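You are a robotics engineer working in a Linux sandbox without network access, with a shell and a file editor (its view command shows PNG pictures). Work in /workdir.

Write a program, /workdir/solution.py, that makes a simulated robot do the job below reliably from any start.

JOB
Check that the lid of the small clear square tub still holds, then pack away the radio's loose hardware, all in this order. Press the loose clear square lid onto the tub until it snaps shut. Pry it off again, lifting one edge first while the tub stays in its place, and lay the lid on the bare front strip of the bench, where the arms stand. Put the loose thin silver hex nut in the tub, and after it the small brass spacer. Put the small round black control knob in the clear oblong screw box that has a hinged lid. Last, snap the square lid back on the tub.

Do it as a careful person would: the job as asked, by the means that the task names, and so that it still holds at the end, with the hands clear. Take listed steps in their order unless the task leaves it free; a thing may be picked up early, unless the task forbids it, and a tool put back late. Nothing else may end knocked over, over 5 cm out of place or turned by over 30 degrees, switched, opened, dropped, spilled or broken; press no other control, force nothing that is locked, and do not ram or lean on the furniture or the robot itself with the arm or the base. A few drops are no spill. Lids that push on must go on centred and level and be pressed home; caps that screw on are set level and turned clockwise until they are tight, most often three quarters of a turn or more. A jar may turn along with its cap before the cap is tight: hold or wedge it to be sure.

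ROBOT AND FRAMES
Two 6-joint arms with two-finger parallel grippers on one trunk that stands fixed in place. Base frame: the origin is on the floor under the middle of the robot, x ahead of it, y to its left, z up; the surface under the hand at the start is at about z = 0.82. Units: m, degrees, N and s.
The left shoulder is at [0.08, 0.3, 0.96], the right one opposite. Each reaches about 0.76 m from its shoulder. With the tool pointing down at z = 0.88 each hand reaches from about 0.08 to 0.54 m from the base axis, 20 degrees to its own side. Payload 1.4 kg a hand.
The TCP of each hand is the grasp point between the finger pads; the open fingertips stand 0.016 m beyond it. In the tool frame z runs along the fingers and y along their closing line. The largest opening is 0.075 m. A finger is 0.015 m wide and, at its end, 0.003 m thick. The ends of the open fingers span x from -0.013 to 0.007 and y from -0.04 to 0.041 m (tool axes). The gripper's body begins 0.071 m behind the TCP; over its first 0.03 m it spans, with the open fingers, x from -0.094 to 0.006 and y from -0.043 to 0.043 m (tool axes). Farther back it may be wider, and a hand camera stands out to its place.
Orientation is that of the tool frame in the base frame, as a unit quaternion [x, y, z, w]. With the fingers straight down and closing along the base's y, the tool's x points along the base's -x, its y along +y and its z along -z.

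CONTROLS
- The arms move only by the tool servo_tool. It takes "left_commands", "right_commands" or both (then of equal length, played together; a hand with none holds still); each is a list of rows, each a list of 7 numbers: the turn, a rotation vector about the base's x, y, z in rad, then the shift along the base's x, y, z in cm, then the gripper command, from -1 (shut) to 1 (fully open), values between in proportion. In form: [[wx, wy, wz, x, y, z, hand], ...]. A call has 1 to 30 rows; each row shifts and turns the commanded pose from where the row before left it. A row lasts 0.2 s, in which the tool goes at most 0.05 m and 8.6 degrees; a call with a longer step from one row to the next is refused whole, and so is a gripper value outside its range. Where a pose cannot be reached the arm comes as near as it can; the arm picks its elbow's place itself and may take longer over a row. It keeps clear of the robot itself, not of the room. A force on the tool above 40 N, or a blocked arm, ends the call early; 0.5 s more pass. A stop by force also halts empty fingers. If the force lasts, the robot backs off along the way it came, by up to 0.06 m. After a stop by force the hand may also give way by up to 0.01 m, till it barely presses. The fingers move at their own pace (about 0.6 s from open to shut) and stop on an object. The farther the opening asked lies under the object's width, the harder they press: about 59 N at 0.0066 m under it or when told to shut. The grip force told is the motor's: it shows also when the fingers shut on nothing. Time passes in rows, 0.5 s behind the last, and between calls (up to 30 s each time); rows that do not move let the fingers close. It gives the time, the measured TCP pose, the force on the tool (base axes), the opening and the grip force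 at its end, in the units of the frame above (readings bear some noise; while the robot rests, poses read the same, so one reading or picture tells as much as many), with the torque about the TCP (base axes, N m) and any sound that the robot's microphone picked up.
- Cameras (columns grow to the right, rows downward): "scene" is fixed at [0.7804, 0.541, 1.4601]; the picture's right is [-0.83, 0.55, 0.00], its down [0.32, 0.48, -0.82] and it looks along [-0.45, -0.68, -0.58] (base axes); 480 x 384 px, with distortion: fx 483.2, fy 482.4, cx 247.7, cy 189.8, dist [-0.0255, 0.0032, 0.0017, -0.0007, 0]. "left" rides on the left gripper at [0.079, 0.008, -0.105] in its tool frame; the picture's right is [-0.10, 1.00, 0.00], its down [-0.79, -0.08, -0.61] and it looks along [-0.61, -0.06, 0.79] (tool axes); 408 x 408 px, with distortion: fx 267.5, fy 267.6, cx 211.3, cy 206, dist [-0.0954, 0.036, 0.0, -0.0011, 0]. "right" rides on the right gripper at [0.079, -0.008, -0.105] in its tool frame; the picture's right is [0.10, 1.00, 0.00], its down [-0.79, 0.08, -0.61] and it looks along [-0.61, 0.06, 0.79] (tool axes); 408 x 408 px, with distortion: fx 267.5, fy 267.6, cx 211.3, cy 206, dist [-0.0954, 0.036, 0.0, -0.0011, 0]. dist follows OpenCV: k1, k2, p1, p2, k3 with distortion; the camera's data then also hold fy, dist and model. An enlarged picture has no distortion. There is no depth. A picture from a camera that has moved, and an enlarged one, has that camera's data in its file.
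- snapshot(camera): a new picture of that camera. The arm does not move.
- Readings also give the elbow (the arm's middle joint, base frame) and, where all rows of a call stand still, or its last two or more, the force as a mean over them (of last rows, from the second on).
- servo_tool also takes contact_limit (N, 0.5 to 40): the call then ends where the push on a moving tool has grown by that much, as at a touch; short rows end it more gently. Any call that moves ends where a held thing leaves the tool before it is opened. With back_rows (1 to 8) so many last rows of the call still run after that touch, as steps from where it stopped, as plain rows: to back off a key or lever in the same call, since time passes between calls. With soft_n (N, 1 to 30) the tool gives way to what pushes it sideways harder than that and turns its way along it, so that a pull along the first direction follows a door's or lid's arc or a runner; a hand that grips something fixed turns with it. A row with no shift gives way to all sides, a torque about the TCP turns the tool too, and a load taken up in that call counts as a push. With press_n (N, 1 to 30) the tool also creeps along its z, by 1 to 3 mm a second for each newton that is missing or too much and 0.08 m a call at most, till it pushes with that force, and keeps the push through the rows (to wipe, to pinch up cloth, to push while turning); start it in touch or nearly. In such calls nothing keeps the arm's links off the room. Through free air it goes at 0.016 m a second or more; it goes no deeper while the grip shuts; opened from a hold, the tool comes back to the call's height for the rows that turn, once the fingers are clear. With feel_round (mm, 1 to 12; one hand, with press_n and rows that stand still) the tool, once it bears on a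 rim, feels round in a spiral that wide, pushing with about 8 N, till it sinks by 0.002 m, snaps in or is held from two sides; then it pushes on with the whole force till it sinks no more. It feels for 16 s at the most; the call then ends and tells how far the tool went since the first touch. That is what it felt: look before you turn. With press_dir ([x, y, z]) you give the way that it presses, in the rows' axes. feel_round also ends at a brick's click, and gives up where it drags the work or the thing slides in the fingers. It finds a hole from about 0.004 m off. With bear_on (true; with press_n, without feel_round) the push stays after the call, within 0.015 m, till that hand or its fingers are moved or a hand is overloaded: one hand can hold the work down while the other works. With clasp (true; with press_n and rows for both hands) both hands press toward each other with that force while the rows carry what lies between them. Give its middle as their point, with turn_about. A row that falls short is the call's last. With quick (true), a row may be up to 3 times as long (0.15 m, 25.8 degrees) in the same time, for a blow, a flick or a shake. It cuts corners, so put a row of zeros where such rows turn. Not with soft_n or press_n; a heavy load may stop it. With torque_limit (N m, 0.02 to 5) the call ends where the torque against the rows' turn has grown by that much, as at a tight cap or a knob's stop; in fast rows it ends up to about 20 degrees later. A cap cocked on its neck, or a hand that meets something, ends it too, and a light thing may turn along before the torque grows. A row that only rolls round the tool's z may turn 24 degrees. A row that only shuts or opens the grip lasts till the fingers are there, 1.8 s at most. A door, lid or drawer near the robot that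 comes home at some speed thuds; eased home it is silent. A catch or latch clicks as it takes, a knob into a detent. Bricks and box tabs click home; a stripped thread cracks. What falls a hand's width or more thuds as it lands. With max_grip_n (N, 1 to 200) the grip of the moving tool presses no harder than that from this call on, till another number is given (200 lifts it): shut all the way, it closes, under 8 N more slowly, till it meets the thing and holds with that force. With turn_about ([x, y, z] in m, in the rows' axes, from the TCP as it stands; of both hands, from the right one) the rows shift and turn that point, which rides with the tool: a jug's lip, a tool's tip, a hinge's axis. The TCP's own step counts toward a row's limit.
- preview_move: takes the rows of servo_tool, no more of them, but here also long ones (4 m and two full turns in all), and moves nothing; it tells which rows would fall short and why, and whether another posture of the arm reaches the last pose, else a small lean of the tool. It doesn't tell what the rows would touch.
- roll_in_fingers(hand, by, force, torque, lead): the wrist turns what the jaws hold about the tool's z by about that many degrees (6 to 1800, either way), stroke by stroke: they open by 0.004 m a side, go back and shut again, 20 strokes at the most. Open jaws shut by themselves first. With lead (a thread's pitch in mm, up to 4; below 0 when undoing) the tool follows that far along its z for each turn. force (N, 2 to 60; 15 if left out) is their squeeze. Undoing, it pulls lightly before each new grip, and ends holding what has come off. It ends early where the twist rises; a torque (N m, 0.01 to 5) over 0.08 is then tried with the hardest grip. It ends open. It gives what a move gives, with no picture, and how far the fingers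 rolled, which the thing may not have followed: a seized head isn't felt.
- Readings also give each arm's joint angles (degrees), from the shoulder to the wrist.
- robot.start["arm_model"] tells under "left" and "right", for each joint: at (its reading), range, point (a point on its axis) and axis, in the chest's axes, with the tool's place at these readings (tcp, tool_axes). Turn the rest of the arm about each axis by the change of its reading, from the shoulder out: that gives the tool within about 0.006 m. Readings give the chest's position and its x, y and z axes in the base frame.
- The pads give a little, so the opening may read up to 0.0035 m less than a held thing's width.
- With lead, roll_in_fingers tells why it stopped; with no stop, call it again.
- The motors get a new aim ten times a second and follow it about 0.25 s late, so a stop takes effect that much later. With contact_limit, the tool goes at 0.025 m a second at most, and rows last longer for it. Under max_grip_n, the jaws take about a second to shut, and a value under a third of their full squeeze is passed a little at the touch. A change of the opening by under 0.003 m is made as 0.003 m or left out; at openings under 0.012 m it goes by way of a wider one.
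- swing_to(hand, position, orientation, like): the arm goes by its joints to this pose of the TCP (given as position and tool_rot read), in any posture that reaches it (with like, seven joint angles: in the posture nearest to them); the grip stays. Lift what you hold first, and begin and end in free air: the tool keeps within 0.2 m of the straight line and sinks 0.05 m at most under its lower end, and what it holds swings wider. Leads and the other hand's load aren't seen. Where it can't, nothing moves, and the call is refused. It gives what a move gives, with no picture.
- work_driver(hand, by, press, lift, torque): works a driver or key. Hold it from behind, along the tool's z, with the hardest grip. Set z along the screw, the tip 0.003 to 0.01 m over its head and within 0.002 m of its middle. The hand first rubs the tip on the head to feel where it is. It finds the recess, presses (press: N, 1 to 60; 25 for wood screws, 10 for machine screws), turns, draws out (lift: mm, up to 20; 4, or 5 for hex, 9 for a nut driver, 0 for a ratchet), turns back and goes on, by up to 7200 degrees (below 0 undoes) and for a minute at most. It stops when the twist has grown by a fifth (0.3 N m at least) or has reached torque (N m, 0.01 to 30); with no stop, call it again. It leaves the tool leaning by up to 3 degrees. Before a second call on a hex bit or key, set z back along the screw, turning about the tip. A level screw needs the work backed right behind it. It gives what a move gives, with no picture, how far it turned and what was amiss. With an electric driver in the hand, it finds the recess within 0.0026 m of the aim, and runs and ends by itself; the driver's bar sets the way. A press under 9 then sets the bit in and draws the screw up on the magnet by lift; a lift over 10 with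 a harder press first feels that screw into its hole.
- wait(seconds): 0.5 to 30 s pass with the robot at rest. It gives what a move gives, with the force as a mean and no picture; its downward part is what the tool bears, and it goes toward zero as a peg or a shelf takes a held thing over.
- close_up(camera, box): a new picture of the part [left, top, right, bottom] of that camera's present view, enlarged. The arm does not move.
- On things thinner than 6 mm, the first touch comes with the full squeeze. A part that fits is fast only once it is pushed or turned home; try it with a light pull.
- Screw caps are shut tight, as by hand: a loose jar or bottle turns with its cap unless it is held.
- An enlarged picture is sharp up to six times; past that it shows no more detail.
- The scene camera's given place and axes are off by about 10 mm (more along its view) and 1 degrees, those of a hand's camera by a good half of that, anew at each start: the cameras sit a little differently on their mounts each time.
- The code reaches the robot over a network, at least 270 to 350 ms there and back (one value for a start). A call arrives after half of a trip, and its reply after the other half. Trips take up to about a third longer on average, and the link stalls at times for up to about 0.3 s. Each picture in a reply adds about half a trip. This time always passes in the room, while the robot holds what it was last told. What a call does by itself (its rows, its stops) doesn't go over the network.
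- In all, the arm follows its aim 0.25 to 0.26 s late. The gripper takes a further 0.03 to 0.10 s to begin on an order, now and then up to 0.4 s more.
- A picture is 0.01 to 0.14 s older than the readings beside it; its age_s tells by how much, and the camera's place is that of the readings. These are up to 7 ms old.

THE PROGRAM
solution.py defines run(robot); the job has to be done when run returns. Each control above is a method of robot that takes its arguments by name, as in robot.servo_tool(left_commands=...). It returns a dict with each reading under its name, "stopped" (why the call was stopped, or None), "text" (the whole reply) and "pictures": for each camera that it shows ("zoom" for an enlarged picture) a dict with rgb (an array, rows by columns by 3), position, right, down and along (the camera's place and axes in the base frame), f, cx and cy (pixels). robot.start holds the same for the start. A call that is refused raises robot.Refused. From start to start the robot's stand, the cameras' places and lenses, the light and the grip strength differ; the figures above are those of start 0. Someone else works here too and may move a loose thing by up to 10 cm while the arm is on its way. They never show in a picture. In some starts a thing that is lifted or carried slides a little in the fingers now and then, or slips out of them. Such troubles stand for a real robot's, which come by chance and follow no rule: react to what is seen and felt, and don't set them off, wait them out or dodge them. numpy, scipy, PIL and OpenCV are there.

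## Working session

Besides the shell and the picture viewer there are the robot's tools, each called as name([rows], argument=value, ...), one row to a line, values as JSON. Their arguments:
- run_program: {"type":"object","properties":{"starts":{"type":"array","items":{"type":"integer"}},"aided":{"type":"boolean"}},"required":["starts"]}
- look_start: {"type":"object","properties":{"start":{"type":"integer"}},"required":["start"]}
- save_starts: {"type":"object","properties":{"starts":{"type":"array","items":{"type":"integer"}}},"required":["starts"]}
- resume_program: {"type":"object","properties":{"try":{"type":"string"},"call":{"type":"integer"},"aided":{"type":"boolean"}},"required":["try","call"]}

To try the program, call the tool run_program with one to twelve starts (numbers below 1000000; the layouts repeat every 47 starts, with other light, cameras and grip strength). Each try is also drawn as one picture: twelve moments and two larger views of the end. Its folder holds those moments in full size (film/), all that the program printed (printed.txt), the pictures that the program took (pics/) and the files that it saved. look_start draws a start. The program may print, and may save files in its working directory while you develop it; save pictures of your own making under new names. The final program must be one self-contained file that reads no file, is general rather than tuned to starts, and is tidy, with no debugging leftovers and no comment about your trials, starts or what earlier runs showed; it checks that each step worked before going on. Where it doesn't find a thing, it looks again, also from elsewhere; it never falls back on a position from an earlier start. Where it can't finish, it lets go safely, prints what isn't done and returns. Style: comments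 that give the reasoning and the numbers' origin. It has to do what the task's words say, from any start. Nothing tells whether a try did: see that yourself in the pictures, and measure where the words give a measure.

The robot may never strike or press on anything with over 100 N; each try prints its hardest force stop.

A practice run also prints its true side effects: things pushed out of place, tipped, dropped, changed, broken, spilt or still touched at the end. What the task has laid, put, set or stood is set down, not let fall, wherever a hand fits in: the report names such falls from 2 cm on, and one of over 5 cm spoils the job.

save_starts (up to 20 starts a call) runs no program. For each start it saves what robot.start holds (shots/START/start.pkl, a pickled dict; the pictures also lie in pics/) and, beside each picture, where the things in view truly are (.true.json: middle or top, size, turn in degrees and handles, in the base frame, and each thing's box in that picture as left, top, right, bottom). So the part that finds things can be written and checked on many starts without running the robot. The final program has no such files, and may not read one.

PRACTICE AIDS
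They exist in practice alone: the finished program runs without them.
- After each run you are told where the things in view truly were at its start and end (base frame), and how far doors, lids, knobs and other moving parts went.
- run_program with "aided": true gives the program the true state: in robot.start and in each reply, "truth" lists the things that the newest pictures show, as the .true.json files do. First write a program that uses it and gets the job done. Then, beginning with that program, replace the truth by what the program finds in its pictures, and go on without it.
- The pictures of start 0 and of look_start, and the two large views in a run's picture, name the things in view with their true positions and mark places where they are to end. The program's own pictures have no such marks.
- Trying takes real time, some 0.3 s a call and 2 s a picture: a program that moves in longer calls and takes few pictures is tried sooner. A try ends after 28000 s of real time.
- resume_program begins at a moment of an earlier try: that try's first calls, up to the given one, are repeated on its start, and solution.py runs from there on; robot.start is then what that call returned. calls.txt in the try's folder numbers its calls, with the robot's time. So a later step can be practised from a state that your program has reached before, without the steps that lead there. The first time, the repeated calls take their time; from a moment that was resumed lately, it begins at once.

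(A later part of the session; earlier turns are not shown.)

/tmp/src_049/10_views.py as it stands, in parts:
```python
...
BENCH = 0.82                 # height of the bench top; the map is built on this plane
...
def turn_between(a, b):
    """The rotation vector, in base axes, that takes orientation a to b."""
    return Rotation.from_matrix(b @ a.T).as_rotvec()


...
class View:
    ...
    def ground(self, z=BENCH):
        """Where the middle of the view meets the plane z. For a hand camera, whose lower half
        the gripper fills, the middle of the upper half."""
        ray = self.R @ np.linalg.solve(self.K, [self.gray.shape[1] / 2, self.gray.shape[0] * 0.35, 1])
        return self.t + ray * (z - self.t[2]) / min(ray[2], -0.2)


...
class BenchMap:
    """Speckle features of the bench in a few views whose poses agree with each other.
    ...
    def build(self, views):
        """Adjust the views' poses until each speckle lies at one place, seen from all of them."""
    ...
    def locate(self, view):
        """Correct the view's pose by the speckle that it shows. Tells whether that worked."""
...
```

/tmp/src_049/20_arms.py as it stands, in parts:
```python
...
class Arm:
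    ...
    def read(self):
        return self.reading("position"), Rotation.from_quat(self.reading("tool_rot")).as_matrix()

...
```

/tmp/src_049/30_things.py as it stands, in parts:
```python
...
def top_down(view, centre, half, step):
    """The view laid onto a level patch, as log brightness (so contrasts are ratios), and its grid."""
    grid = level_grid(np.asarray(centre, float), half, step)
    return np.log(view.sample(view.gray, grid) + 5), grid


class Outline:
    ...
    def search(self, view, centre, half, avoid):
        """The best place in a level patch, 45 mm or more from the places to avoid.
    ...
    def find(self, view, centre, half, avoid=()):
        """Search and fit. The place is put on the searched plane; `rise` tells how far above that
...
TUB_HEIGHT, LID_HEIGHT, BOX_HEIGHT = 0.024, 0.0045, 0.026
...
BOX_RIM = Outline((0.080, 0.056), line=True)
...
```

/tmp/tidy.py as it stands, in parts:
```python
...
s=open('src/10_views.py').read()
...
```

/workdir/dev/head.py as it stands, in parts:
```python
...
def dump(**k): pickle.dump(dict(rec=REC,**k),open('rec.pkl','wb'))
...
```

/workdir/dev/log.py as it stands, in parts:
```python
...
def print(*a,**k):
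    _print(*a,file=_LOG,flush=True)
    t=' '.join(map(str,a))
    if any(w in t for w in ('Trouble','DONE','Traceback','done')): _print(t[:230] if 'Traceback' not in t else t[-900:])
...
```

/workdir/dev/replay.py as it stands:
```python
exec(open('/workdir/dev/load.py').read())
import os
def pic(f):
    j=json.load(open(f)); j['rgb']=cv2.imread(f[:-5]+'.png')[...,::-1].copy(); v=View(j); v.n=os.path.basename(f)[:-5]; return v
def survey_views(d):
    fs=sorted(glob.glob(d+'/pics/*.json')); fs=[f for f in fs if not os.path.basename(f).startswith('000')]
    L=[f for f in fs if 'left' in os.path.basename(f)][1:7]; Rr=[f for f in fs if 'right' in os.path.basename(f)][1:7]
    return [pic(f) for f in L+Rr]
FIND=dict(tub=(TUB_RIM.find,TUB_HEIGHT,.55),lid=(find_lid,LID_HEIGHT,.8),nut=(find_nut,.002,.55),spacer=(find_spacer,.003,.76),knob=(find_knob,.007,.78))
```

```bash
cd /workdir && cat > /tmp/b1.py <<'EOF'
exec(open('/workdir/dev/replay.py').read())
d='runs/051_start910010/pics/'
ims=[cv2.imread(d+n+'.png') for n in ('044_scene','045_zoom','046_zoom','048_zoom')]
print([i.shape for i in ims])
ims=[cv2.resize(i,(int(i.shape[1]*600/i.shape[0]),600)) for i in ims]
W=max(ims[0].shape[1]+ims[1].shape[1],ims[2].shape[1]+ims[3].shape[1])
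out=np.zeros((1200,W,3),np.uint8)
out[:600,:ims[0].shape[1]+ims[1].shape[1]]=np.hstack(ims[:2]); out[600:,:ims[2].shape[1]+ims[3].shape[1]]=np.hstack(ims[2:])
cv2.imwrite('/tmp/b1.png',out)
EOF
python3 /tmp/b1.py; cat src/10_views.py; cat src/31_parts.py
```

```text
[(384, 480, 3), (384, 480, 3), (384, 480, 3), (384, 480, 3)]
"""Snap a square tub shut, pry it open, pack a nut, a spacer and a knob, and snap the tub shut again.

The lid snaps on only if it is centred to 1.5 mm, while the arms' readings are off by more than that.
So the hand cameras first map the speckle of the bench. Each later picture is posed against that map,
which gives both the things' places and the hand's true pose. Things are found by their shapes, anew
just before each touch; each step is checked by sight, sound or the fingers' opening, and begun again
after a mishap.

Units are m, degrees, N and s unless a comment says otherwise. The things' sizes and contrasts, and
the arms' friction and stiffness, are measured ones. The hand's main sizes are from its description.
"""
from contextlib import suppress
from itertools import product

import cv2
import numpy as np
from scipy import ndimage
from scipy.optimize import differential_evolution, least_squares
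from scipy.spatial.transform import Rotation

BENCH = 0.82                 # height of the bench top; the map is built on this plane
UP = np.array([0.0, 0.0, 1.0])


class Failed(Exception):
    """A step cannot be finished; the message says why."""


class Lost(Failed):
    """A thing does not show from anywhere."""


def turn(vector):
    return Rotation.from_rotvec(vector).as_matrix()


def turn_between(a, b):
    """The rotation vector, in base axes, that takes orientation a to b."""
    return Rotation.from_matrix(b @ a.T).as_rotvec()


def about(axis, degrees):
    return Rotation.from_euler(axis, degrees, degrees=True).as_matrix()


def tool_axes(yaw=0.0, lean=0.0):
    """Fingers down, then leaning `lean` degrees so that they point towards the heading `yaw`.
    The closing line stays level and across that heading."""
    return about("z", yaw) @ about("y", -lean) @ np.diag([-1.0, 1.0, -1.0])


def lean_of(R):
    return np.degrees(np.arccos(min(-R[2, 2], 1)))


def heading(vector):
    return np.degrees(np.arctan2(vector[1], vector[0]))


def nearest_angle(angle, wanted, period):
    """The angle equal to `angle` modulo `period` that lies nearest to `wanted`."""
    return wanted + (angle - wanted + period / 2) % period - period / 2


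def evolve(cost, bounds, **options):
    """A global search; `cost` takes many candidates at once, one in each column."""
    return differential_evolution(cost, bounds, vectorized=True, updating="deferred", polish=False, **options)


def blur(image, sigma):
    return cv2.GaussianBlur(image, (0, 0), sigma)


# ------------------------------------------------------------------ pictures

class View:
    """A picture with its camera: axes R (right, down, along as columns) and place t."""

    def __init__(self, picture, pose=None):
        self.rgb = picture["rgb"].astype(np.float32, order="C")
        self.gray = self.rgb.mean(axis=2)
        self.K = np.array([[picture["f"], 0, picture["cx"]],
                           [0, picture.get("fy", picture["f"]), picture["cy"]], [0, 0, 1.0]])
        self.dist = np.array(picture.get("dist", np.zeros(5)), float)
        axes = np.c_[picture["right"], picture["down"], picture["along"]]
        self.told = Rotation.from_matrix(axes).as_matrix(), np.array(picture["position"], float)
        self.R, self.t = pose or self.told

    def project(self, points):
        local = (points - self.t) @ self.R
        depth = np.maximum(local[..., 2], 1e-3)
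        # The lens model holds only inside the picture; the clip keeps far points outside of it.
        x, y = np.clip(local[..., 0] / depth, -2, 2), np.clip(local[..., 1] / depth, -2, 2)
        k1, k2, p1, p2, _ = self.dist
        r2 = x * x + y * y
        radial = 1 + k1 * r2 + k2 * r2 * r2
        u = x * radial + 2 * p1 * x * y + p2 * (r2 + 2 * x * x)
        v = y * radial + 2 * p2 * x * y + p1 * (r2 + 2 * y * y)
        return np.stack([u * self.K[0, 0] + self.K[0, 2], v * self.K[1, 1] + self.K[1, 2]], -1)

    def sample(self, image, points):
        """Values of an image of this view at a 2-D array of points in space; 0 outside."""
        uv = self.project(points).astype(np.float32)
        return cv2.remap(image, uv[..., 0], uv[..., 1], cv2.INTER_LINEAR)

    def ground(self, z=BENCH):
        """Where the middle of the view meets the plane z. For a hand camera, whose lower half
        the gripper fills, the middle of the upper half."""
        ray = self.R @ np.linalg.solve(self.K, [self.gray.shape[1] / 2, self.gray.shape[0] * 0.35, 1])
        return self.t + ray * (z - self.t[2]) / min(ray[2], -0.2)


def level_grid(centre, half, step):
    """Points of a level square patch about `centre`: columns run along x, rows along y."""
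    ticks = np.arange(-half, half + step / 2, step)
    x, y = np.meshgrid(ticks, ticks)
    return np.stack([x, y, np.zeros_like(x)], -1) + centre


def meet_bench(R, t, rays):
    """Where camera rays meet the bench; R and t may be one pose or one for each ray."""
    world = np.einsum("...ij,...j->...i", R, rays)
    return t[..., :2] + world[:, :2] * (BENCH - t[..., 2:]) / world[:, 2:]


class Speckle:
    """The bench's speckle in one view, as SIFT features of its top-down projection."""
    STEP = 0.0005            # about the hand cameras' pixel on the bench

    def __init__(self, view):
        self.view = view
        grid = level_grid(view.ground(), 0.16, self.STEP)
        top = view.sample(view.gray, grid)
        # Equalise the contrast, and leave out the dark gripper and what lies outside the picture.
        lit = (top > 0.45 * np.percentile(top[top > 0], 80)).astype(np.uint8)
        detail = (top - blur(top, 5)) / (blur(top, 5) + 10)
        detail /= np.sqrt(blur(detail ** 2, 8)) + 0.01
        points, self.words = cv2.SIFT_create(3000, contrastThreshold=0.02).detectAndCompute(
            np.clip(128 + 40 * detail, 0, 255).astype(np.uint8), cv2.erode(lit, np.ones((15, 15))))
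        pixels = np.array([p.pt for p in points]).reshape(-1, 2)
        self.rays = (grid[0, 0] + np.c_[pixels * self.STEP, np.zeros(len(pixels))] - view.t) @ view.R

    def places(self):
        return meet_bench(self.view.R, self.view.t, self.rays)

    def match(self, other):
        """Index pairs of the features that both views show and that lie in one plane."""
        none = np.zeros((0, 2), int)
        if min(len(self.rays), len(other.rays)) < 20:
            return none
        here, there = self.places(), other.places()
        pairs = np.array([(a.queryIdx, a.trainIdx)
                          for a, b in cv2.BFMatcher().knnMatch(self.words, other.words, k=2)
                          if a.distance < 0.8 * b.distance], int).reshape(-1, 2)
        # 6 degrees of reading error at 0.3 m, in both views: more than that is a false match.
        pairs = pairs[np.linalg.norm(here[pairs[:, 0]] - there[pairs[:, 1]], axis=1) < 0.06]
        if len(pairs) < 20:
            return none
        _, fits = cv2.findHomography(here[pairs[:, 0]] * 1e3, there[pairs[:, 1]] * 1e3, cv2.RANSAC, 0.6)
        return pairs[fits.ravel() > 0] if fits is not None and fits.sum() >= 20 else none


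class BenchMap:
    """Speckle features of the bench in a few views whose poses agree with each other.

    The joint readings are off by millimetres and degrees. Any later picture that shows some of the
    same speckle gives its camera's true pose over the bench to a few tenths of a millimetre."""

    def __init__(self):
        self.frames = []
        self.shared = None                           # places on the bench that two views have shown

    def build(self, views):
        """Adjust the views' poses until each speckle lies at one place, seen from all of them."""
        frames = [Speckle(view) for view in views]
        links = [(i, j, a.match(b)[::4]) for i, a in enumerate(frames) for j, b in enumerate(frames[:i])
                 if np.linalg.norm(a.view.ground() - b.view.ground()) < 0.25]
        links = [link for link in links if len(link[2])]
        if not links:
            raise Failed("the hand cameras show no bench texture to measure against")
        first = np.concatenate([np.full(len(m), i) for i, _, m in links])
        second = np.concatenate([np.full(len(m), j) for _, j, m in links])
        rays1 = np.concatenate([frames[i].rays[m[:, 0]] for i, _, m in links])
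        rays2 = np.concatenate([frames[j].rays[m[:, 1]] for _, j, m in links])
        R0, t0 = np.array([v.R for v in views]), np.array([v.t for v in views])

        def poses(x):
            x = x.reshape(-1, 6)
            return turn(x[:, :3]) @ R0, t0 + x[:, 3:]

        def misfit(x):
            R, t = poses(x)
            apart = meet_bench(R[first], t[first], rays1) - meet_bench(R[second], t[second], rays2)
            # As an angle (1 mrad is a quarter pixel), so that a smaller map is no better fit.
            apart /= (t[first, 2:] + t[second, 2:]) / 2 - BENCH
            return np.r_[apart.ravel() / 0.001, (x.reshape(-1, 6) / np.repeat([0.1, 0.01], 3)).ravel()]

        x = least_squares(misfit, np.zeros(6 * len(views)), x_scale="jac").x
        x = least_squares(misfit, x, x_scale="jac", loss="soft_l1", f_scale=2).x
        for view, R, t in zip(views, *poses(x)):
            view.R, view.t = R, t
        self.frames = [frames[i] for i in sorted({*first, *second})]
        self.shared = np.concatenate([frames[i].places()[m[:, 0]] for i, _, m in links])

    def rescale(self, factor, about_point):
        for frame in self.frames:
            frame.view.t = about_point + (frame.view.t - about_point) * factor

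    def locate(self, view):
        """Correct the view's pose by the speckle that it shows. Tells whether that worked."""
        if not self.frames:
            return False
        new = Speckle(view)
        rays, places = [], []
        for frame in sorted(self.frames, key=lambda f: np.linalg.norm(f.view.ground() - view.ground()))[:3]:
            pairs = new.match(frame)
            rays.append(new.rays[pairs[:, 0]])
            places.append(frame.places()[pairs[:, 1]])
        rays, places = np.concatenate(rays), np.concatenate(places)
        # A small or narrow patch of speckle leaves the camera's tilt open.
        if len(rays) < 40 or np.sqrt(np.linalg.eigvalsh(np.cov(places.T))[0]) < 0.008:
            return False
        x = least_squares(lambda x: (meet_bench(turn(x[:3]) @ view.R, view.t + x[3:], rays) - places).ravel(),
                          np.zeros(6), x_scale="jac", loss="soft_l1", f_scale=0.0003).x
        view.R, view.t = turn(x[:3]) @ view.R, view.t + x[3:]
        return True


def find_fallen_lid(view, centre, half):
    """A lid that has slipped may lie on the tub's rim or lean on something. This searches all poses
    for a milky square with a step in brightness all round."""
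    light = np.log(blur(view.gray, 0.001 * view.K[0, 0] / np.linalg.norm(view.t - centre)) + 5)
    ticks = np.linspace(-0.024, 0.024, 7)
    face = np.array(list(product(ticks[::2], ticks[::2], [0])))
    inner, outer = (np.concatenate([np.c_[np.full(7, out), ticks, np.zeros(7)] @ about("z", yaw)
                                    for yaw in range(0, 360, 90)]) for out in (0.029, 0.034))

    def poses(x):                                    # x, y, its lowest edge's height, two tilts, its heading
        axes = turn(x[3:5].T @ np.eye(2, 3)) @ turn(np.outer(x[5], UP))
        return np.c_[x[:2].T, BENCH + LID_HEIGHT + x[2] + 0.03 * np.abs(axes[:, 2, :2]).sum(axis=1)], axes

    def misfit(x):
        middle, axes = poses(x)
        on, inside, outside = (view.sample(light, points @ axes.transpose(0, 2, 1) + middle[:, None])
                               for points in (face, inner, outer))
        milky = np.percentile(on, 25, axis=1) - np.percentile(outside, 40, axis=1)
        # A step of over 0.7 is that to a black finger, or to nothing at the picture's edge.
        return -(np.interp(inside - outside, (-0.16, 0.16, 0.6, 0.8), (-1, 1, 1, 0)).mean(axis=1)
                 + np.interp(milky, (0, 0.24, 0.6, 0.8), (0, 1, 1, 0)))

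    bounds = [*(centre[:2, None] + [-half, half]), (0, TUB_HEIGHT + 0.002), (-0.6, 0.6), (-0.6, 0.6), (-0.9, 0.9)]
    results = [evolve(misfit, bounds, strategy="rand1bin", popsize=20, maxiter=300, seed=seed) for seed in (0, 1)]
    found = min(results, key=lambda result: result.fun)
    rough = [part[0] for part in poses(found.x[:, None])]
    middle, axes, pieces = LID_FACE.fit(view, *rough, level=False)
    if abs(middle[2] - rough[0][2]) > 0.008:         # seen edge on, its skirt makes it seem large and near
        middle, axes = rough
    tilt = turn(np.cross(UP, axes[:, 2]) / np.sinc(np.arccos(min(axes[2, 2], 1)) / np.pi))
    return Seen(middle, heading(tilt.T @ axes[:, 0]), min(-found.fun - 1, np.sum(pieces < 0.7) / 19), tilt)


def find_nut(view, centre, half):
    """The nut shows as a bright ring, 13.4 mm across. Inside and outside of it, either the bench
    is darker or, on the tub's pale floor, the nut's own edge."""
    step = 0.0003
    top, grid = top_down(view, centre, half + 0.01, step)
    top, sectors = blur(top, 0.8), []
    for angle in np.radians(np.arange(0, 360, 15)):
        hole, bore, ring, edge, around = (
            np.roll(top, np.round(-radius / step * np.array([np.sin(angle), np.cos(angle)])).astype(int), (0, 1))
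            for radius in (0.005, 0.0057, 0.0067, 0.0078, 0.009))
        beside = np.maximum(np.minimum(hole, bore), np.minimum(edge, around))
        sectors.append(np.clip((ring - beside - 0.02) / 0.06, -1, 1))
    _, score, _, place = cv2.minMaxLoc(blur(np.mean(sectors, axis=0), 1))
    centre = grid[place[1], place[0]]
    # Along a circle through its six corners, the brightness rises and falls six times.
    angles = np.radians(np.arange(360))
    circles = np.array([0.0072, 0.0075, 0.0078])[:, None, None] * np.c_[np.cos(angles), np.sin(angles), 0 * angles]
    corner = np.angle(view.sample(view.gray, centre + circles).mean(axis=0) @ np.exp(6j * angles)) / 6
    return Seen(centre, np.degrees(corner), score)


def blobs(mask, grid, areas):
    """The convex outlines (x, y in m) of a mask's patches that have an area in the given range."""
    step = grid[0, 1, 0] - grid[0, 0, 0]
    contours, _ = cv2.findContours(mask.astype(np.uint8), cv2.RETR_EXTERNAL, cv2.CHAIN_APPROX_SIMPLE)
    return [(grid[0, 0, :2] + cv2.convexHull(contour)[:, 0] * step).astype(np.float32)
            for contour in contours if areas[0] < cv2.contourArea(contour) * step ** 2 < areas[1]]


def overlap(a, b):
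    """The share of two convex outlines' joint area that both cover."""
    both = cv2.intersectConvexConvex(np.float32(a * 1e3), np.float32(b * 1e3))[0] * 1e-6
    return both / (cv2.contourArea(a) + cv2.contourArea(b) - both)


def cylinder_outline(view, centre, axis, length, radius):
    """The outline that a cylinder has in a view, laid onto the level plane through its middle."""
    across = np.linalg.svd(np.array([axis]))[2][1:]
    angles = np.radians(np.arange(0, 360, 20))
    ring = radius * np.c_[np.cos(angles), np.sin(angles)] @ across
    rays = centre - view.t + np.r_[ring + axis * length / 2, ring - axis * length / 2]
    return cv2.convexHull(np.float32((view.t + rays * (centre[2] - view.t[2]) / rays[:, 2:])[:, :2]))[:, 0]


def best_cylinder(view, outlines, height, length, radius, upright):
    """The outline that is most like a cylinder's; its score is the overlap."""
    best = Seen(np.zeros(3))
    for outline in outlines:
        middle, sides, yaw = cv2.minAreaRect(outline * 1e3)
        centre = np.array([middle[0] / 1e3, middle[1] / 1e3, height])
        for yaw in [0] if upright else (yaw + 90 * (sides[1] > sides[0]) + np.arange(-12, 13, 3)):
            axis = UP if upright else about("z", yaw)[:, 0]
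            score = overlap(outline, cylinder_outline(view, centre, axis, length, radius))
            if score > best.score:
                best = Seen(centre, yaw, score)
    return best


def find_spacer(view, centre, half):
    """The spacer is a rod, 20 by 6 mm, far yellower than the bench in any light."""
    grid = level_grid(centre, half + 0.012, 0.0003)
    red, green, blue = np.log(blur(view.sample(view.rgb, grid), 1) + 5).transpose(2, 0, 1)
    yellow = (red + green) / 2 - blue
    yellow -= np.median(yellow[blue > np.log(6)]) if blue.max() > np.log(6) else 0
    return best_cylinder(view, blobs(yellow > 0.3, grid, (6e-5, 4e-4)), centre[2], 0.02, 0.003, upright=False)


def find_knob(view, centre, half):
    """The knob is a drum, 17 mm wide and 14 mm high, under half as bright as the bench about it."""
    top, grid = top_down(view, centre, half + 0.03, 0.0005)
    top[cv2.erode(top, np.ones((3, 3))) < np.log(6)] = np.percentile(top, 90)        # outside the picture
    around = cv2.medianBlur(np.uint8(top * 40), 121) / 40
    return best_cylinder(view, blobs(blur(top, 1) < around - 0.55, grid, (1.8e-4, 1.2e-3)),
                         centre[2], 0.014, 0.0085, upright=True)


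def find_newcomer(before, after, centre, half):
    """Where a dark thing of the knob's size has turned up between two pictures of a fixed camera."""
    step = 0.0005
    (old, grid), (new, _) = (top_down(view, centre, half, step) for view in (before, after))
    # Against the darkest within half a millimetre, so that a rim that has shifted does not count.
    darker = blur(cv2.erode(old, np.ones((3, 3))) - new, 1) > 0.15
    darker &= cv2.erode(new, np.ones((9, 9))) > np.log(6)                            # inside the picture
    # The latch and rim of the box's open lid may hide all but the knob's fringes, so what has
    # darkened within a disc is added up. The knob covers 300 square mm, a screw in the box under 45.
    disc = np.float32(cv2.getStructuringElement(cv2.MORPH_ELLIPSE, (45, 45)))
    _, count, _, place = cv2.minMaxLoc(blur(cv2.filter2D(np.float32(darker), -1, disc), 3))
    return Seen(grid[place[1], place[0]], score=float(count * step ** 2 > 80e-6))


def box_distance(points, centre, half, axes):
    """How far points lie outside a box; below 0 inside."""
    out = np.abs((points - centre) @ axes) - half
    return np.linalg.norm(np.maximum(out, 0), axis=-1) + np.minimum(out.max(axis=-1), 0)


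class Thing:
    """A thing of the job: its size, how it is found and gripped, and where it was last seen."""

    def __init__(self, name, size, sight, finder, sure, grips=()):
        self.name, self.size = name, np.array(size)
        self.sight, self.level = sight, BENCH + sight    # how far over its foot, and how high, the finder sees it
        self.finder, self.sure = finder, sure        # `sure` is a score that clutter does not reach
        self.grips = grips                           # (heading of the hand against its own, width)
        self.seen = None

    @property
    def foot(self):
        return self.seen.centre - self.seen.tilt[:, 2] * self.sight

    def spot(self, view, centre=None, half=0.13):
        """What looks most like it in a view, about `centre` or in all of it."""
        centre = view.ground(self.level) if centre is None else centre
        return self.finder(view, np.r_[centre[:2], self.level], half)

    def spot_again(self, view, half):
        """The same about the place where it was last."""
        return self.spot(view, self.foot, half)

    def accept(self, seen):
        if seen.score >= self.sure:
            self.seen = seen
        return seen.score >= self.sure

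    def distance(self, points):
        return box_distance(points, self.foot + UP * self.size[2] / 2, self.size / 2, self.seen.axes())

    def holds(self, point):
        """Whether a point lies within its walls, seen from above."""
        return self.distance(np.r_[point[:2], BENCH + self.size[2] / 2]) < -0.002


class LooseLid(Thing):
    """The lid off its tub. It may lie aslant; and the tub's floor has its outline, and may glare as brightly."""

    def __init__(self, tub):
        super().__init__("lid", (0.063, 0.063, LID_HEIGHT), LID_HEIGHT, self.find_flat, 0.8,
                         [(angle, 0.063) for angle in range(0, 360, 90)])
        self.tub = tub

    def find_flat(self, view, centre, half):
        return find_lid(view, centre, half, avoid=[self.tub.foot] if self.tub.seen else [])

    def spot_again(self, view, half):
        seen = super().spot_again(view, half)
        if seen.score < self.sure:
            seen = find_fallen_lid(view, self.seen.centre, min(half, 0.08))
            if self.tub.holds(seen.centre) and seen.centre[2] < BENCH + 0.015:   # it is too wide to get in there
                seen.score = 0.0
        return seen
```

View /tmp/b1.png

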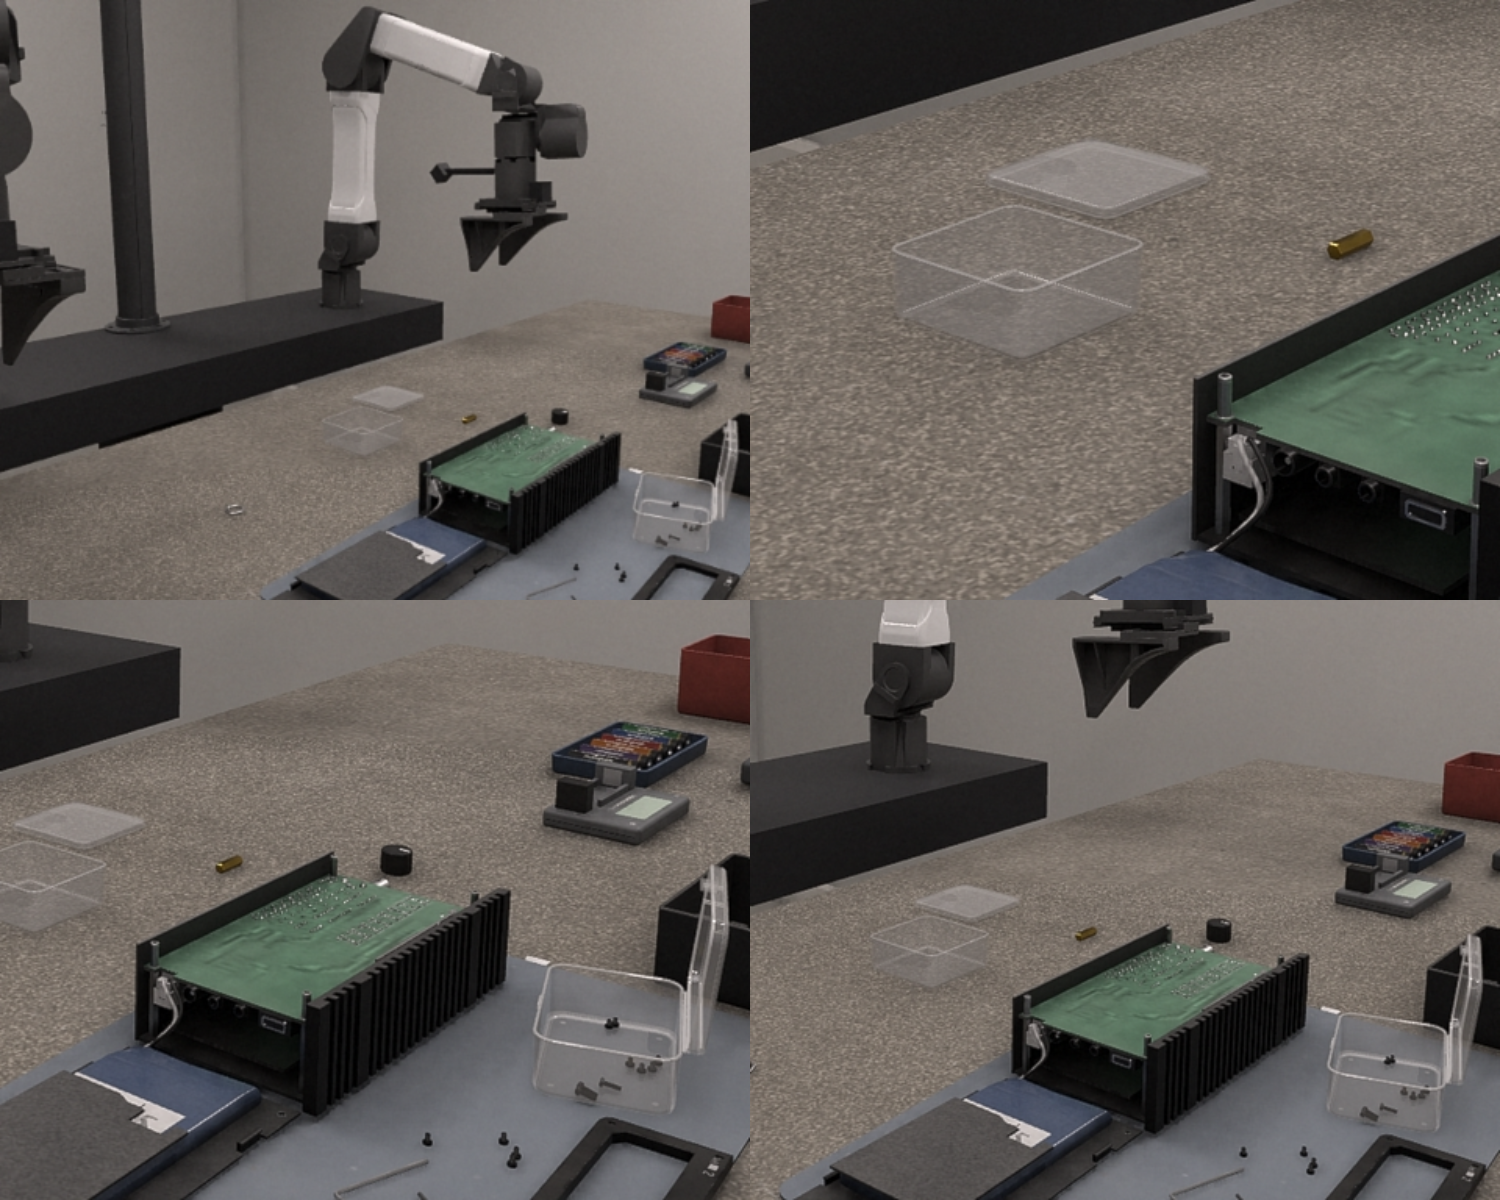

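```bash
cd /workdir && cat dev/load.py; cat src/35_room.py; grep -n "def zoom" -A22 src/20_arms.py | head -60; cat > /tmp/b2.py <<'EOF'
exec(open('/workdir/dev/replay.py').read())
d='runs/051_start910010'
vs=survey_views(d); m=BenchMap(); m.build(vs)
sc=pic(d+'/pics/044_scene.json'); z=pic(d+'/pics/045_zoom.json')
print('told',sc.t, sc.R[:,2]); print(m.locate(z), z.t, np.degrees(turn_between(z.told[0],z.R)))
pickle.dump((z.R,z.t),open('/tmp/b_pose.pkl','wb'))
tops=[]
for n in ('046','048'):
    v=pic(d+f'/pics/{n}_zoom.json'); v.R,v.t=z.R,z.t
    c=v.ground(BENCH+BOX_HEIGHT); print(n,'ground',c,'f',v.K[0,0])
    for cen,half in ((c,0.13),(np.array([.723,-.014,.846]),0.02)):
        r=BOX_RIM.search(v,cen,half,()); s=BOX_RIM.find(v,cen,half)
        print('  rough',r.centre,r.yaw,r.score,'fit',s.centre,s.yaw,s.score,s.rise)
    top,_=top_down(v,[.723,-.014,.846],0.08,0.00025); tops.append(np.uint8(np.clip((top-3.5)*140,0,255)))
cv2.imwrite('/tmp/b2.png',np.hstack(tops))
EOF
python3 /tmp/b2.py
```

```text
import sys,pickle,glob
sys.path.insert(0,'/workdir/dev')
from mont import *
for f in sorted(glob.glob('/workdir/src/[0-4]*.py')): exec(compile(open(f).read(),f,'exec'))
np.set_printoptions(precision=2, suppress=True, linewidth=170)
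def V(r):
    v=View.__new__(View); v.rgb=r['rgb'].astype(np.float32); v.gray=v.rgb.mean(2); v.K=r['K']; v.dist=r['dist']; v.R=r['R'].copy(); v.t=r['t'].copy(); v.told=r['told']; return v
def recs(run):
    d=pickle.load(open(glob.glob(f'/workdir/runs/{run}*/rec.pkl')[0],'rb'))
    for r in d['rec']:
        if r['rgb'].ndim<3: r['rgb']=cv2.imdecode(r['rgb'],1)
    return d
import json
def true_things(s):
    T={}
    for c in('scene','left','right'):
        d=json.load(open(f'/workdir/shots/{s}/pics/000_{c}.true.json'))
        for t in d['things']: T[t['name']]=t
    off=np.array(T['clear nut tub']['centre'])-[.42,-.04,.832]
    for k,c in (('clear tub lid',[.35,.08,.822]),('thin hex nut',[.445,-.22,.821])): T.setdefault(k,dict(centre=list(off+c)))
    return T


# ------------------------------------------------------------------ room to move

def hand_points(gap):
    """Points on the gripper's surface, in tool axes, as measured in pictures of it."""
    points = []
    # A finger is a wedge that widens by 43 degrees towards -x and thickens by 18 degrees.
    for back in np.arange(0, 0.081, 0.004):
        points += product(np.linspace(-min(TIP_HALF + 0.93 * back, 0.08), TIP_HALF, 3),
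                          np.outer([-1, 1], gap / 2 + np.array([0, 0.002 + 0.3 * back])).ravel(), [TIP - back])
    wide = max(0.045, gap / 2 + 0.033)               # the open fingers' carriages stand out of the body
    points += product(np.linspace(-0.094, 0.006, 6), np.linspace(-wide, wide, 7), (-0.064, -0.087))
    points += product((0.072, 0.1), (-0.022, 0, 0.022), (-0.101, -0.129))                   # the camera
    points += [(-0.044 + 0.03 * np.cos(a), 0.03 * np.sin(a), z)                             # the wrist
               for a, z in product(np.arange(0, 6, 0.5), (-0.11, -0.15, -0.19))]
    return np.array(points)


def pinch(point, R):
    """The TCP at which the fingertips reach down to `point` and take what lies there between them.
    A leaning hand has one corner of its tips lowest, and grips near that corner."""
    lowest = min((R @ [side * TIP_HALF, 0, TIP])[2] for side in (-1, 1))
    middle = R @ [np.clip(-R[2, 0] * 0.008, -0.004, 0.004), 0, TIP]
    return point - [middle[0], middle[1], lowest]


def black_out_hand(view, arm):
    """Paint the open hand black in its own camera's picture, since its lit faces can pass for the bench."""
    points = hand_points(OPEN)
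    pixels = np.int32(view.project((points - arm.camera[1]) @ arm.camera[0] @ view.R.T + view.t))
    fingers, body = points[:, 2] > -0.063, abs(points[:, 2] + 0.076) < 0.013
    for part in (fingers & (points[:, 1] > 0), fingers & (points[:, 1] < 0), body):
        outline = cv2.convexHull(pixels[part])
        cv2.fillConvexPoly(view.rgb, outline, 0)
        cv2.polylines(view.rgb, [outline], True, 0, thickness=8)


def open_ground(view):
    """1 where a view shows bench or mat: the largest patch that is not dark, green or glaring."""
    red, green, blue = np.log(blur(view.rgb, 1) + 5).transpose(2, 0, 1)
    light, green = (red + green + blue) / 3, green - (red + blue) / 2
    light -= np.percentile(light, 70)
    ground = (light > -0.65) & (blur(light, 2) < 0.3) & (green < np.median(green) + 0.08)
    ground = cv2.morphologyEx(ground.astype(np.uint8), cv2.MORPH_OPEN, np.ones((5, 5)))
    _, labels, stats, _ = cv2.connectedComponentsWithStats(ground, connectivity=4)
    return np.float32(labels == 1 + np.argmax(stats[1:, cv2.CC_STAT_AREA]))


class Clutter:
    """The radio and the other dark things on the bench. Space is free where any view sees through
    it to open ground; the rest counts as filled, up to the radio's height."""
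    CELL, HEIGHT = 0.003, 0.048
    CORNER = np.array([0.3, -0.45, BENCH])           # the arms' own plinth lies nearer than this

    def __init__(self, views, close_ups, scene, loose):
        def shows(view, mask):
            return view.sample(mask, points.reshape(200, -1, 3)).reshape(filled.shape) > 0.5

        cells = np.stack(np.meshgrid(np.arange(200), np.arange(300), np.arange(32), indexing="ij"), -1)
        points = self.CORNER + cells * self.CELL
        filled = points[..., 2] < BENCH + self.HEIGHT + 1e-6
        # In the coarse scene picture, glare can join the radio's board to the mat: its close-ups overrule it.
        covered = np.any([shows(view, np.ones_like(view.gray)) for view in close_ups], axis=0)
        filled &= covered | ~shows(scene, open_ground(scene))
        for view in views + close_ups:
            filled &= ~shows(view, open_ground(view))
        for thing in loose:                          # these may move, so they are kept track of apart
            filled &= thing.distance(points) > 0.012
        # A screw or a glint leaves a thin ray behind; only what is joined to something thick counts.
        filled = ndimage.binary_propagation(ndimage.binary_opening(filled, np.ones((3, 3, 1))), mask=filled)
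        filled = np.logical_or.accumulate(filled[..., ::-1], axis=2)[..., ::-1]
        self.field = (ndimage.distance_transform_edt(~filled) - ndimage.distance_transform_edt(filled)) * self.CELL

    def distance(self, points):
        cells = np.moveaxis((points - self.CORNER) / self.CELL, -1, 0)
        return ndimage.map_coordinates(self.field, cells, order=1, mode="nearest")


def plan_drop(arm, knob, box, clutter):
    """The joint angles that hold the knob (a point in tool axes) lowest over the box's floor, with
    the hand clear of all else, and the fall that is left then; None and no end if there are none.

    The box stands at the very end of the arm's reach, behind the radio, so this is searched for
    among all postures."""
    hand, axes = hand_points(0.027), box.seen.axes()
    far = np.sign(axes[0, 1])                        # its lid stands open along the far side
    (long, wide, high), thin = box.size / 2, 0.001
    walls = [([side * long, 0, high], [thin, wide, high]) for side in (-1, 1)]
    walls += [([0, side * wide, high], [long, thin, high]) for side in (-1, 1)]
    # The shoulder lowers the hand on an arc, which passes 4 mm nearer to that lid than it ends.
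    walls += [([0, far * (wide + 0.01), 0.056], [long, 0.01, 0.03])]
    pan = np.radians(heading(box.foot - arm.chain.points[0])) * np.sign(arm.chain.axes[0, 2])
    error = arm.error(np.r_[pan, np.radians([80, 30, 15, 90, 0])])

    def judge(postures):
        p, R = arm.chain.many(postures.T)
        p, R = p + error[:3], turn(error[3:]) @ R
        points, middle = hand @ R.transpose(0, 2, 1) + p[:, None], p + R @ knob
        inside = box.size[:2] / 2 - 0.0105 - np.abs((middle - box.foot) @ axes)[:, :2]    # wall and knob
        local = (points - box.foot) @ axes
        gaps = [box_distance(local, *wall, np.eye(3)).min(axis=1) for wall in walls]
        gaps += [clutter.distance(points).min(axis=1), points[..., 2].min(axis=1) - BENCH - 0.002]
        # With the closing line steeper than 35 degrees, the knob could stay on the lower finger.
        short = np.c_[0.004 - np.transpose(gaps), 0.006 - inside, (np.abs(R[:, 2, 1]) - 0.57) * 0.1]
        fall = middle[:, 2] - BENCH - 0.011
        # Out here the hand may be 5 mm from where it is reckoned, so more room is worth some fall.
        # So is a bent elbow: 0.5 mm for each degree.
        spare = np.minimum(inside.min(axis=1), 0.015) / 3 + np.minimum(np.min(gaps, axis=0), 0.008)
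        spare += 0.03 * np.minimum(postures[2], np.radians(42))
        cost = np.maximum(fall, 0.015) + 2 * np.maximum(fall - 0.04, 0) - spare
        return cost, np.maximum(short, 0).sum(axis=1), fall

    # With the elbow under 22 degrees, the robot's own solver goes astray; 30 leave room for slack.
    bounds = np.c_[np.r_[pan - 0.3, np.radians([45, 30, -40, 40])], np.r_[pan + 0.3, np.radians([105, 90, 70, 140])]]
    rolls = np.linspace(arm.chain.low[5] + 0.1, arm.chain.high[5] - 0.1, 4)
    found = [evolve(lambda q: np.dot([1, 8, 0], judge(q)), [*bounds, roll], popsize=10, maxiter=150, tol=0.002,
                    seed=0) for roll in zip(rolls, rolls[1:])]
    q = min(found, key=lambda result: result.fun).x
    _, short, fall = judge(q[:, None])
    return (q, fall[0]) if short[0] < 0.002 else (None, np.inf)
184:    def zoom(self, view, centre, radius):
185-        """An enlarged picture around a point, from where `view` was just taken."""
186-        return zoom(self.link, self.name, view, centre, radius)
187-
188-    def learn(self, view, q, read_p, read_R):
189-        """Refit the error model, and make it exact at the pose of this newest picture."""
190-        R = view.R @ self.camera[0].T
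191-        error = np.r_[view.t - R @ self.camera[1] - read_p, turn_between(read_R, R)]
192-        self.errors.append((self.regressors(q) / POSE_NOISE[:, None], error / POSE_NOISE))
193-        A, b = map(np.concatenate, zip(*self.errors))
194-        self.weights = np.linalg.solve(A.T @ A + np.eye(A.shape[1]), A.T @ b)
195-        self.rest = error - self.regressors(q) @ self.weights
196-
197-    def calibrate_camera(self):
198-        """Find where the camera truly sits on the hand, from the open fingertips in its picture."""
199-        view = self.snapshot()
200-        view.R, view.t = R, t = self.camera
201-        close = self.zoom(view, np.array([0.004, 0, TIP]), 0.062)
202-        seen = (np.array([find_fingertip(close, side) for side in (-1, 1)]) - t) @ R
203-        # Seen from the camera's side, a finger's outline ends at this corner of its tip.
204-        corners = np.array([[0.0066, side * (self.gap() / 2 + 0.0018), 0.014] for side in (-1, 1)])
205-
206-        def misfit(x):
--
348:def zoom(link, camera, view, centre, radius):
349-    """An enlarged picture of the ball about `centre`, posed as `view`, the camera's present one."""
350-    height, width = view.gray.shape
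351-    u, v = view.project(centre)
352-    half = np.clip(view.K[0, 0] * radius / ((centre - view.t) @ view.R[:, 2]), height / 12, height / 2 - 1)
353-    wide = half * width / height
354-    u, v = np.clip(u, wide, width - 1 - wide), np.clip(v, half, height - 1 - half)
355-    box = [int(u - wide), int(v - half), int(u + wide), int(v + half)]
356-    return View(link.call("close_up", camera=camera, box=box)["pictures"]["zoom"], (view.R, view.t))
told [ 0.95 -0.61  1.12] [-0.64  0.75 -0.19]
True [ 0.95 -0.59  1.12] [ 0.1  -0.23  0.85]
046 ground [0.52 0.17 0.85] f 939.9
  rough [0.6  0.01 0.85] 90 0.014900485053658485 fit [0.6  0.01 0.85] 92.07805278786476 0.0 [-0.    0.01 -0.  ]
  rough [ 0.73 -0.01  0.85] 108 0.6785901784896851 fit [ 0.73 -0.01  0.85] 108.39562637621789 0.8029076345166989 [ 0.   -0.01  0.01]
048 ground [0.33 0.35 0.85] f 745.2
  rough [0.22 0.14 0.85] 18 0.0 fit [0.22 0.14 0.85] 18.0 0.0 [ 0. -0.  0.]
  rough [ 0.73 -0.01  0.85] 108 0.5432253479957581 fit [ 0.73 -0.01  0.85] 108.45826111764528 0.6795156700153385 [ 0.   -0.01  0.01]
```

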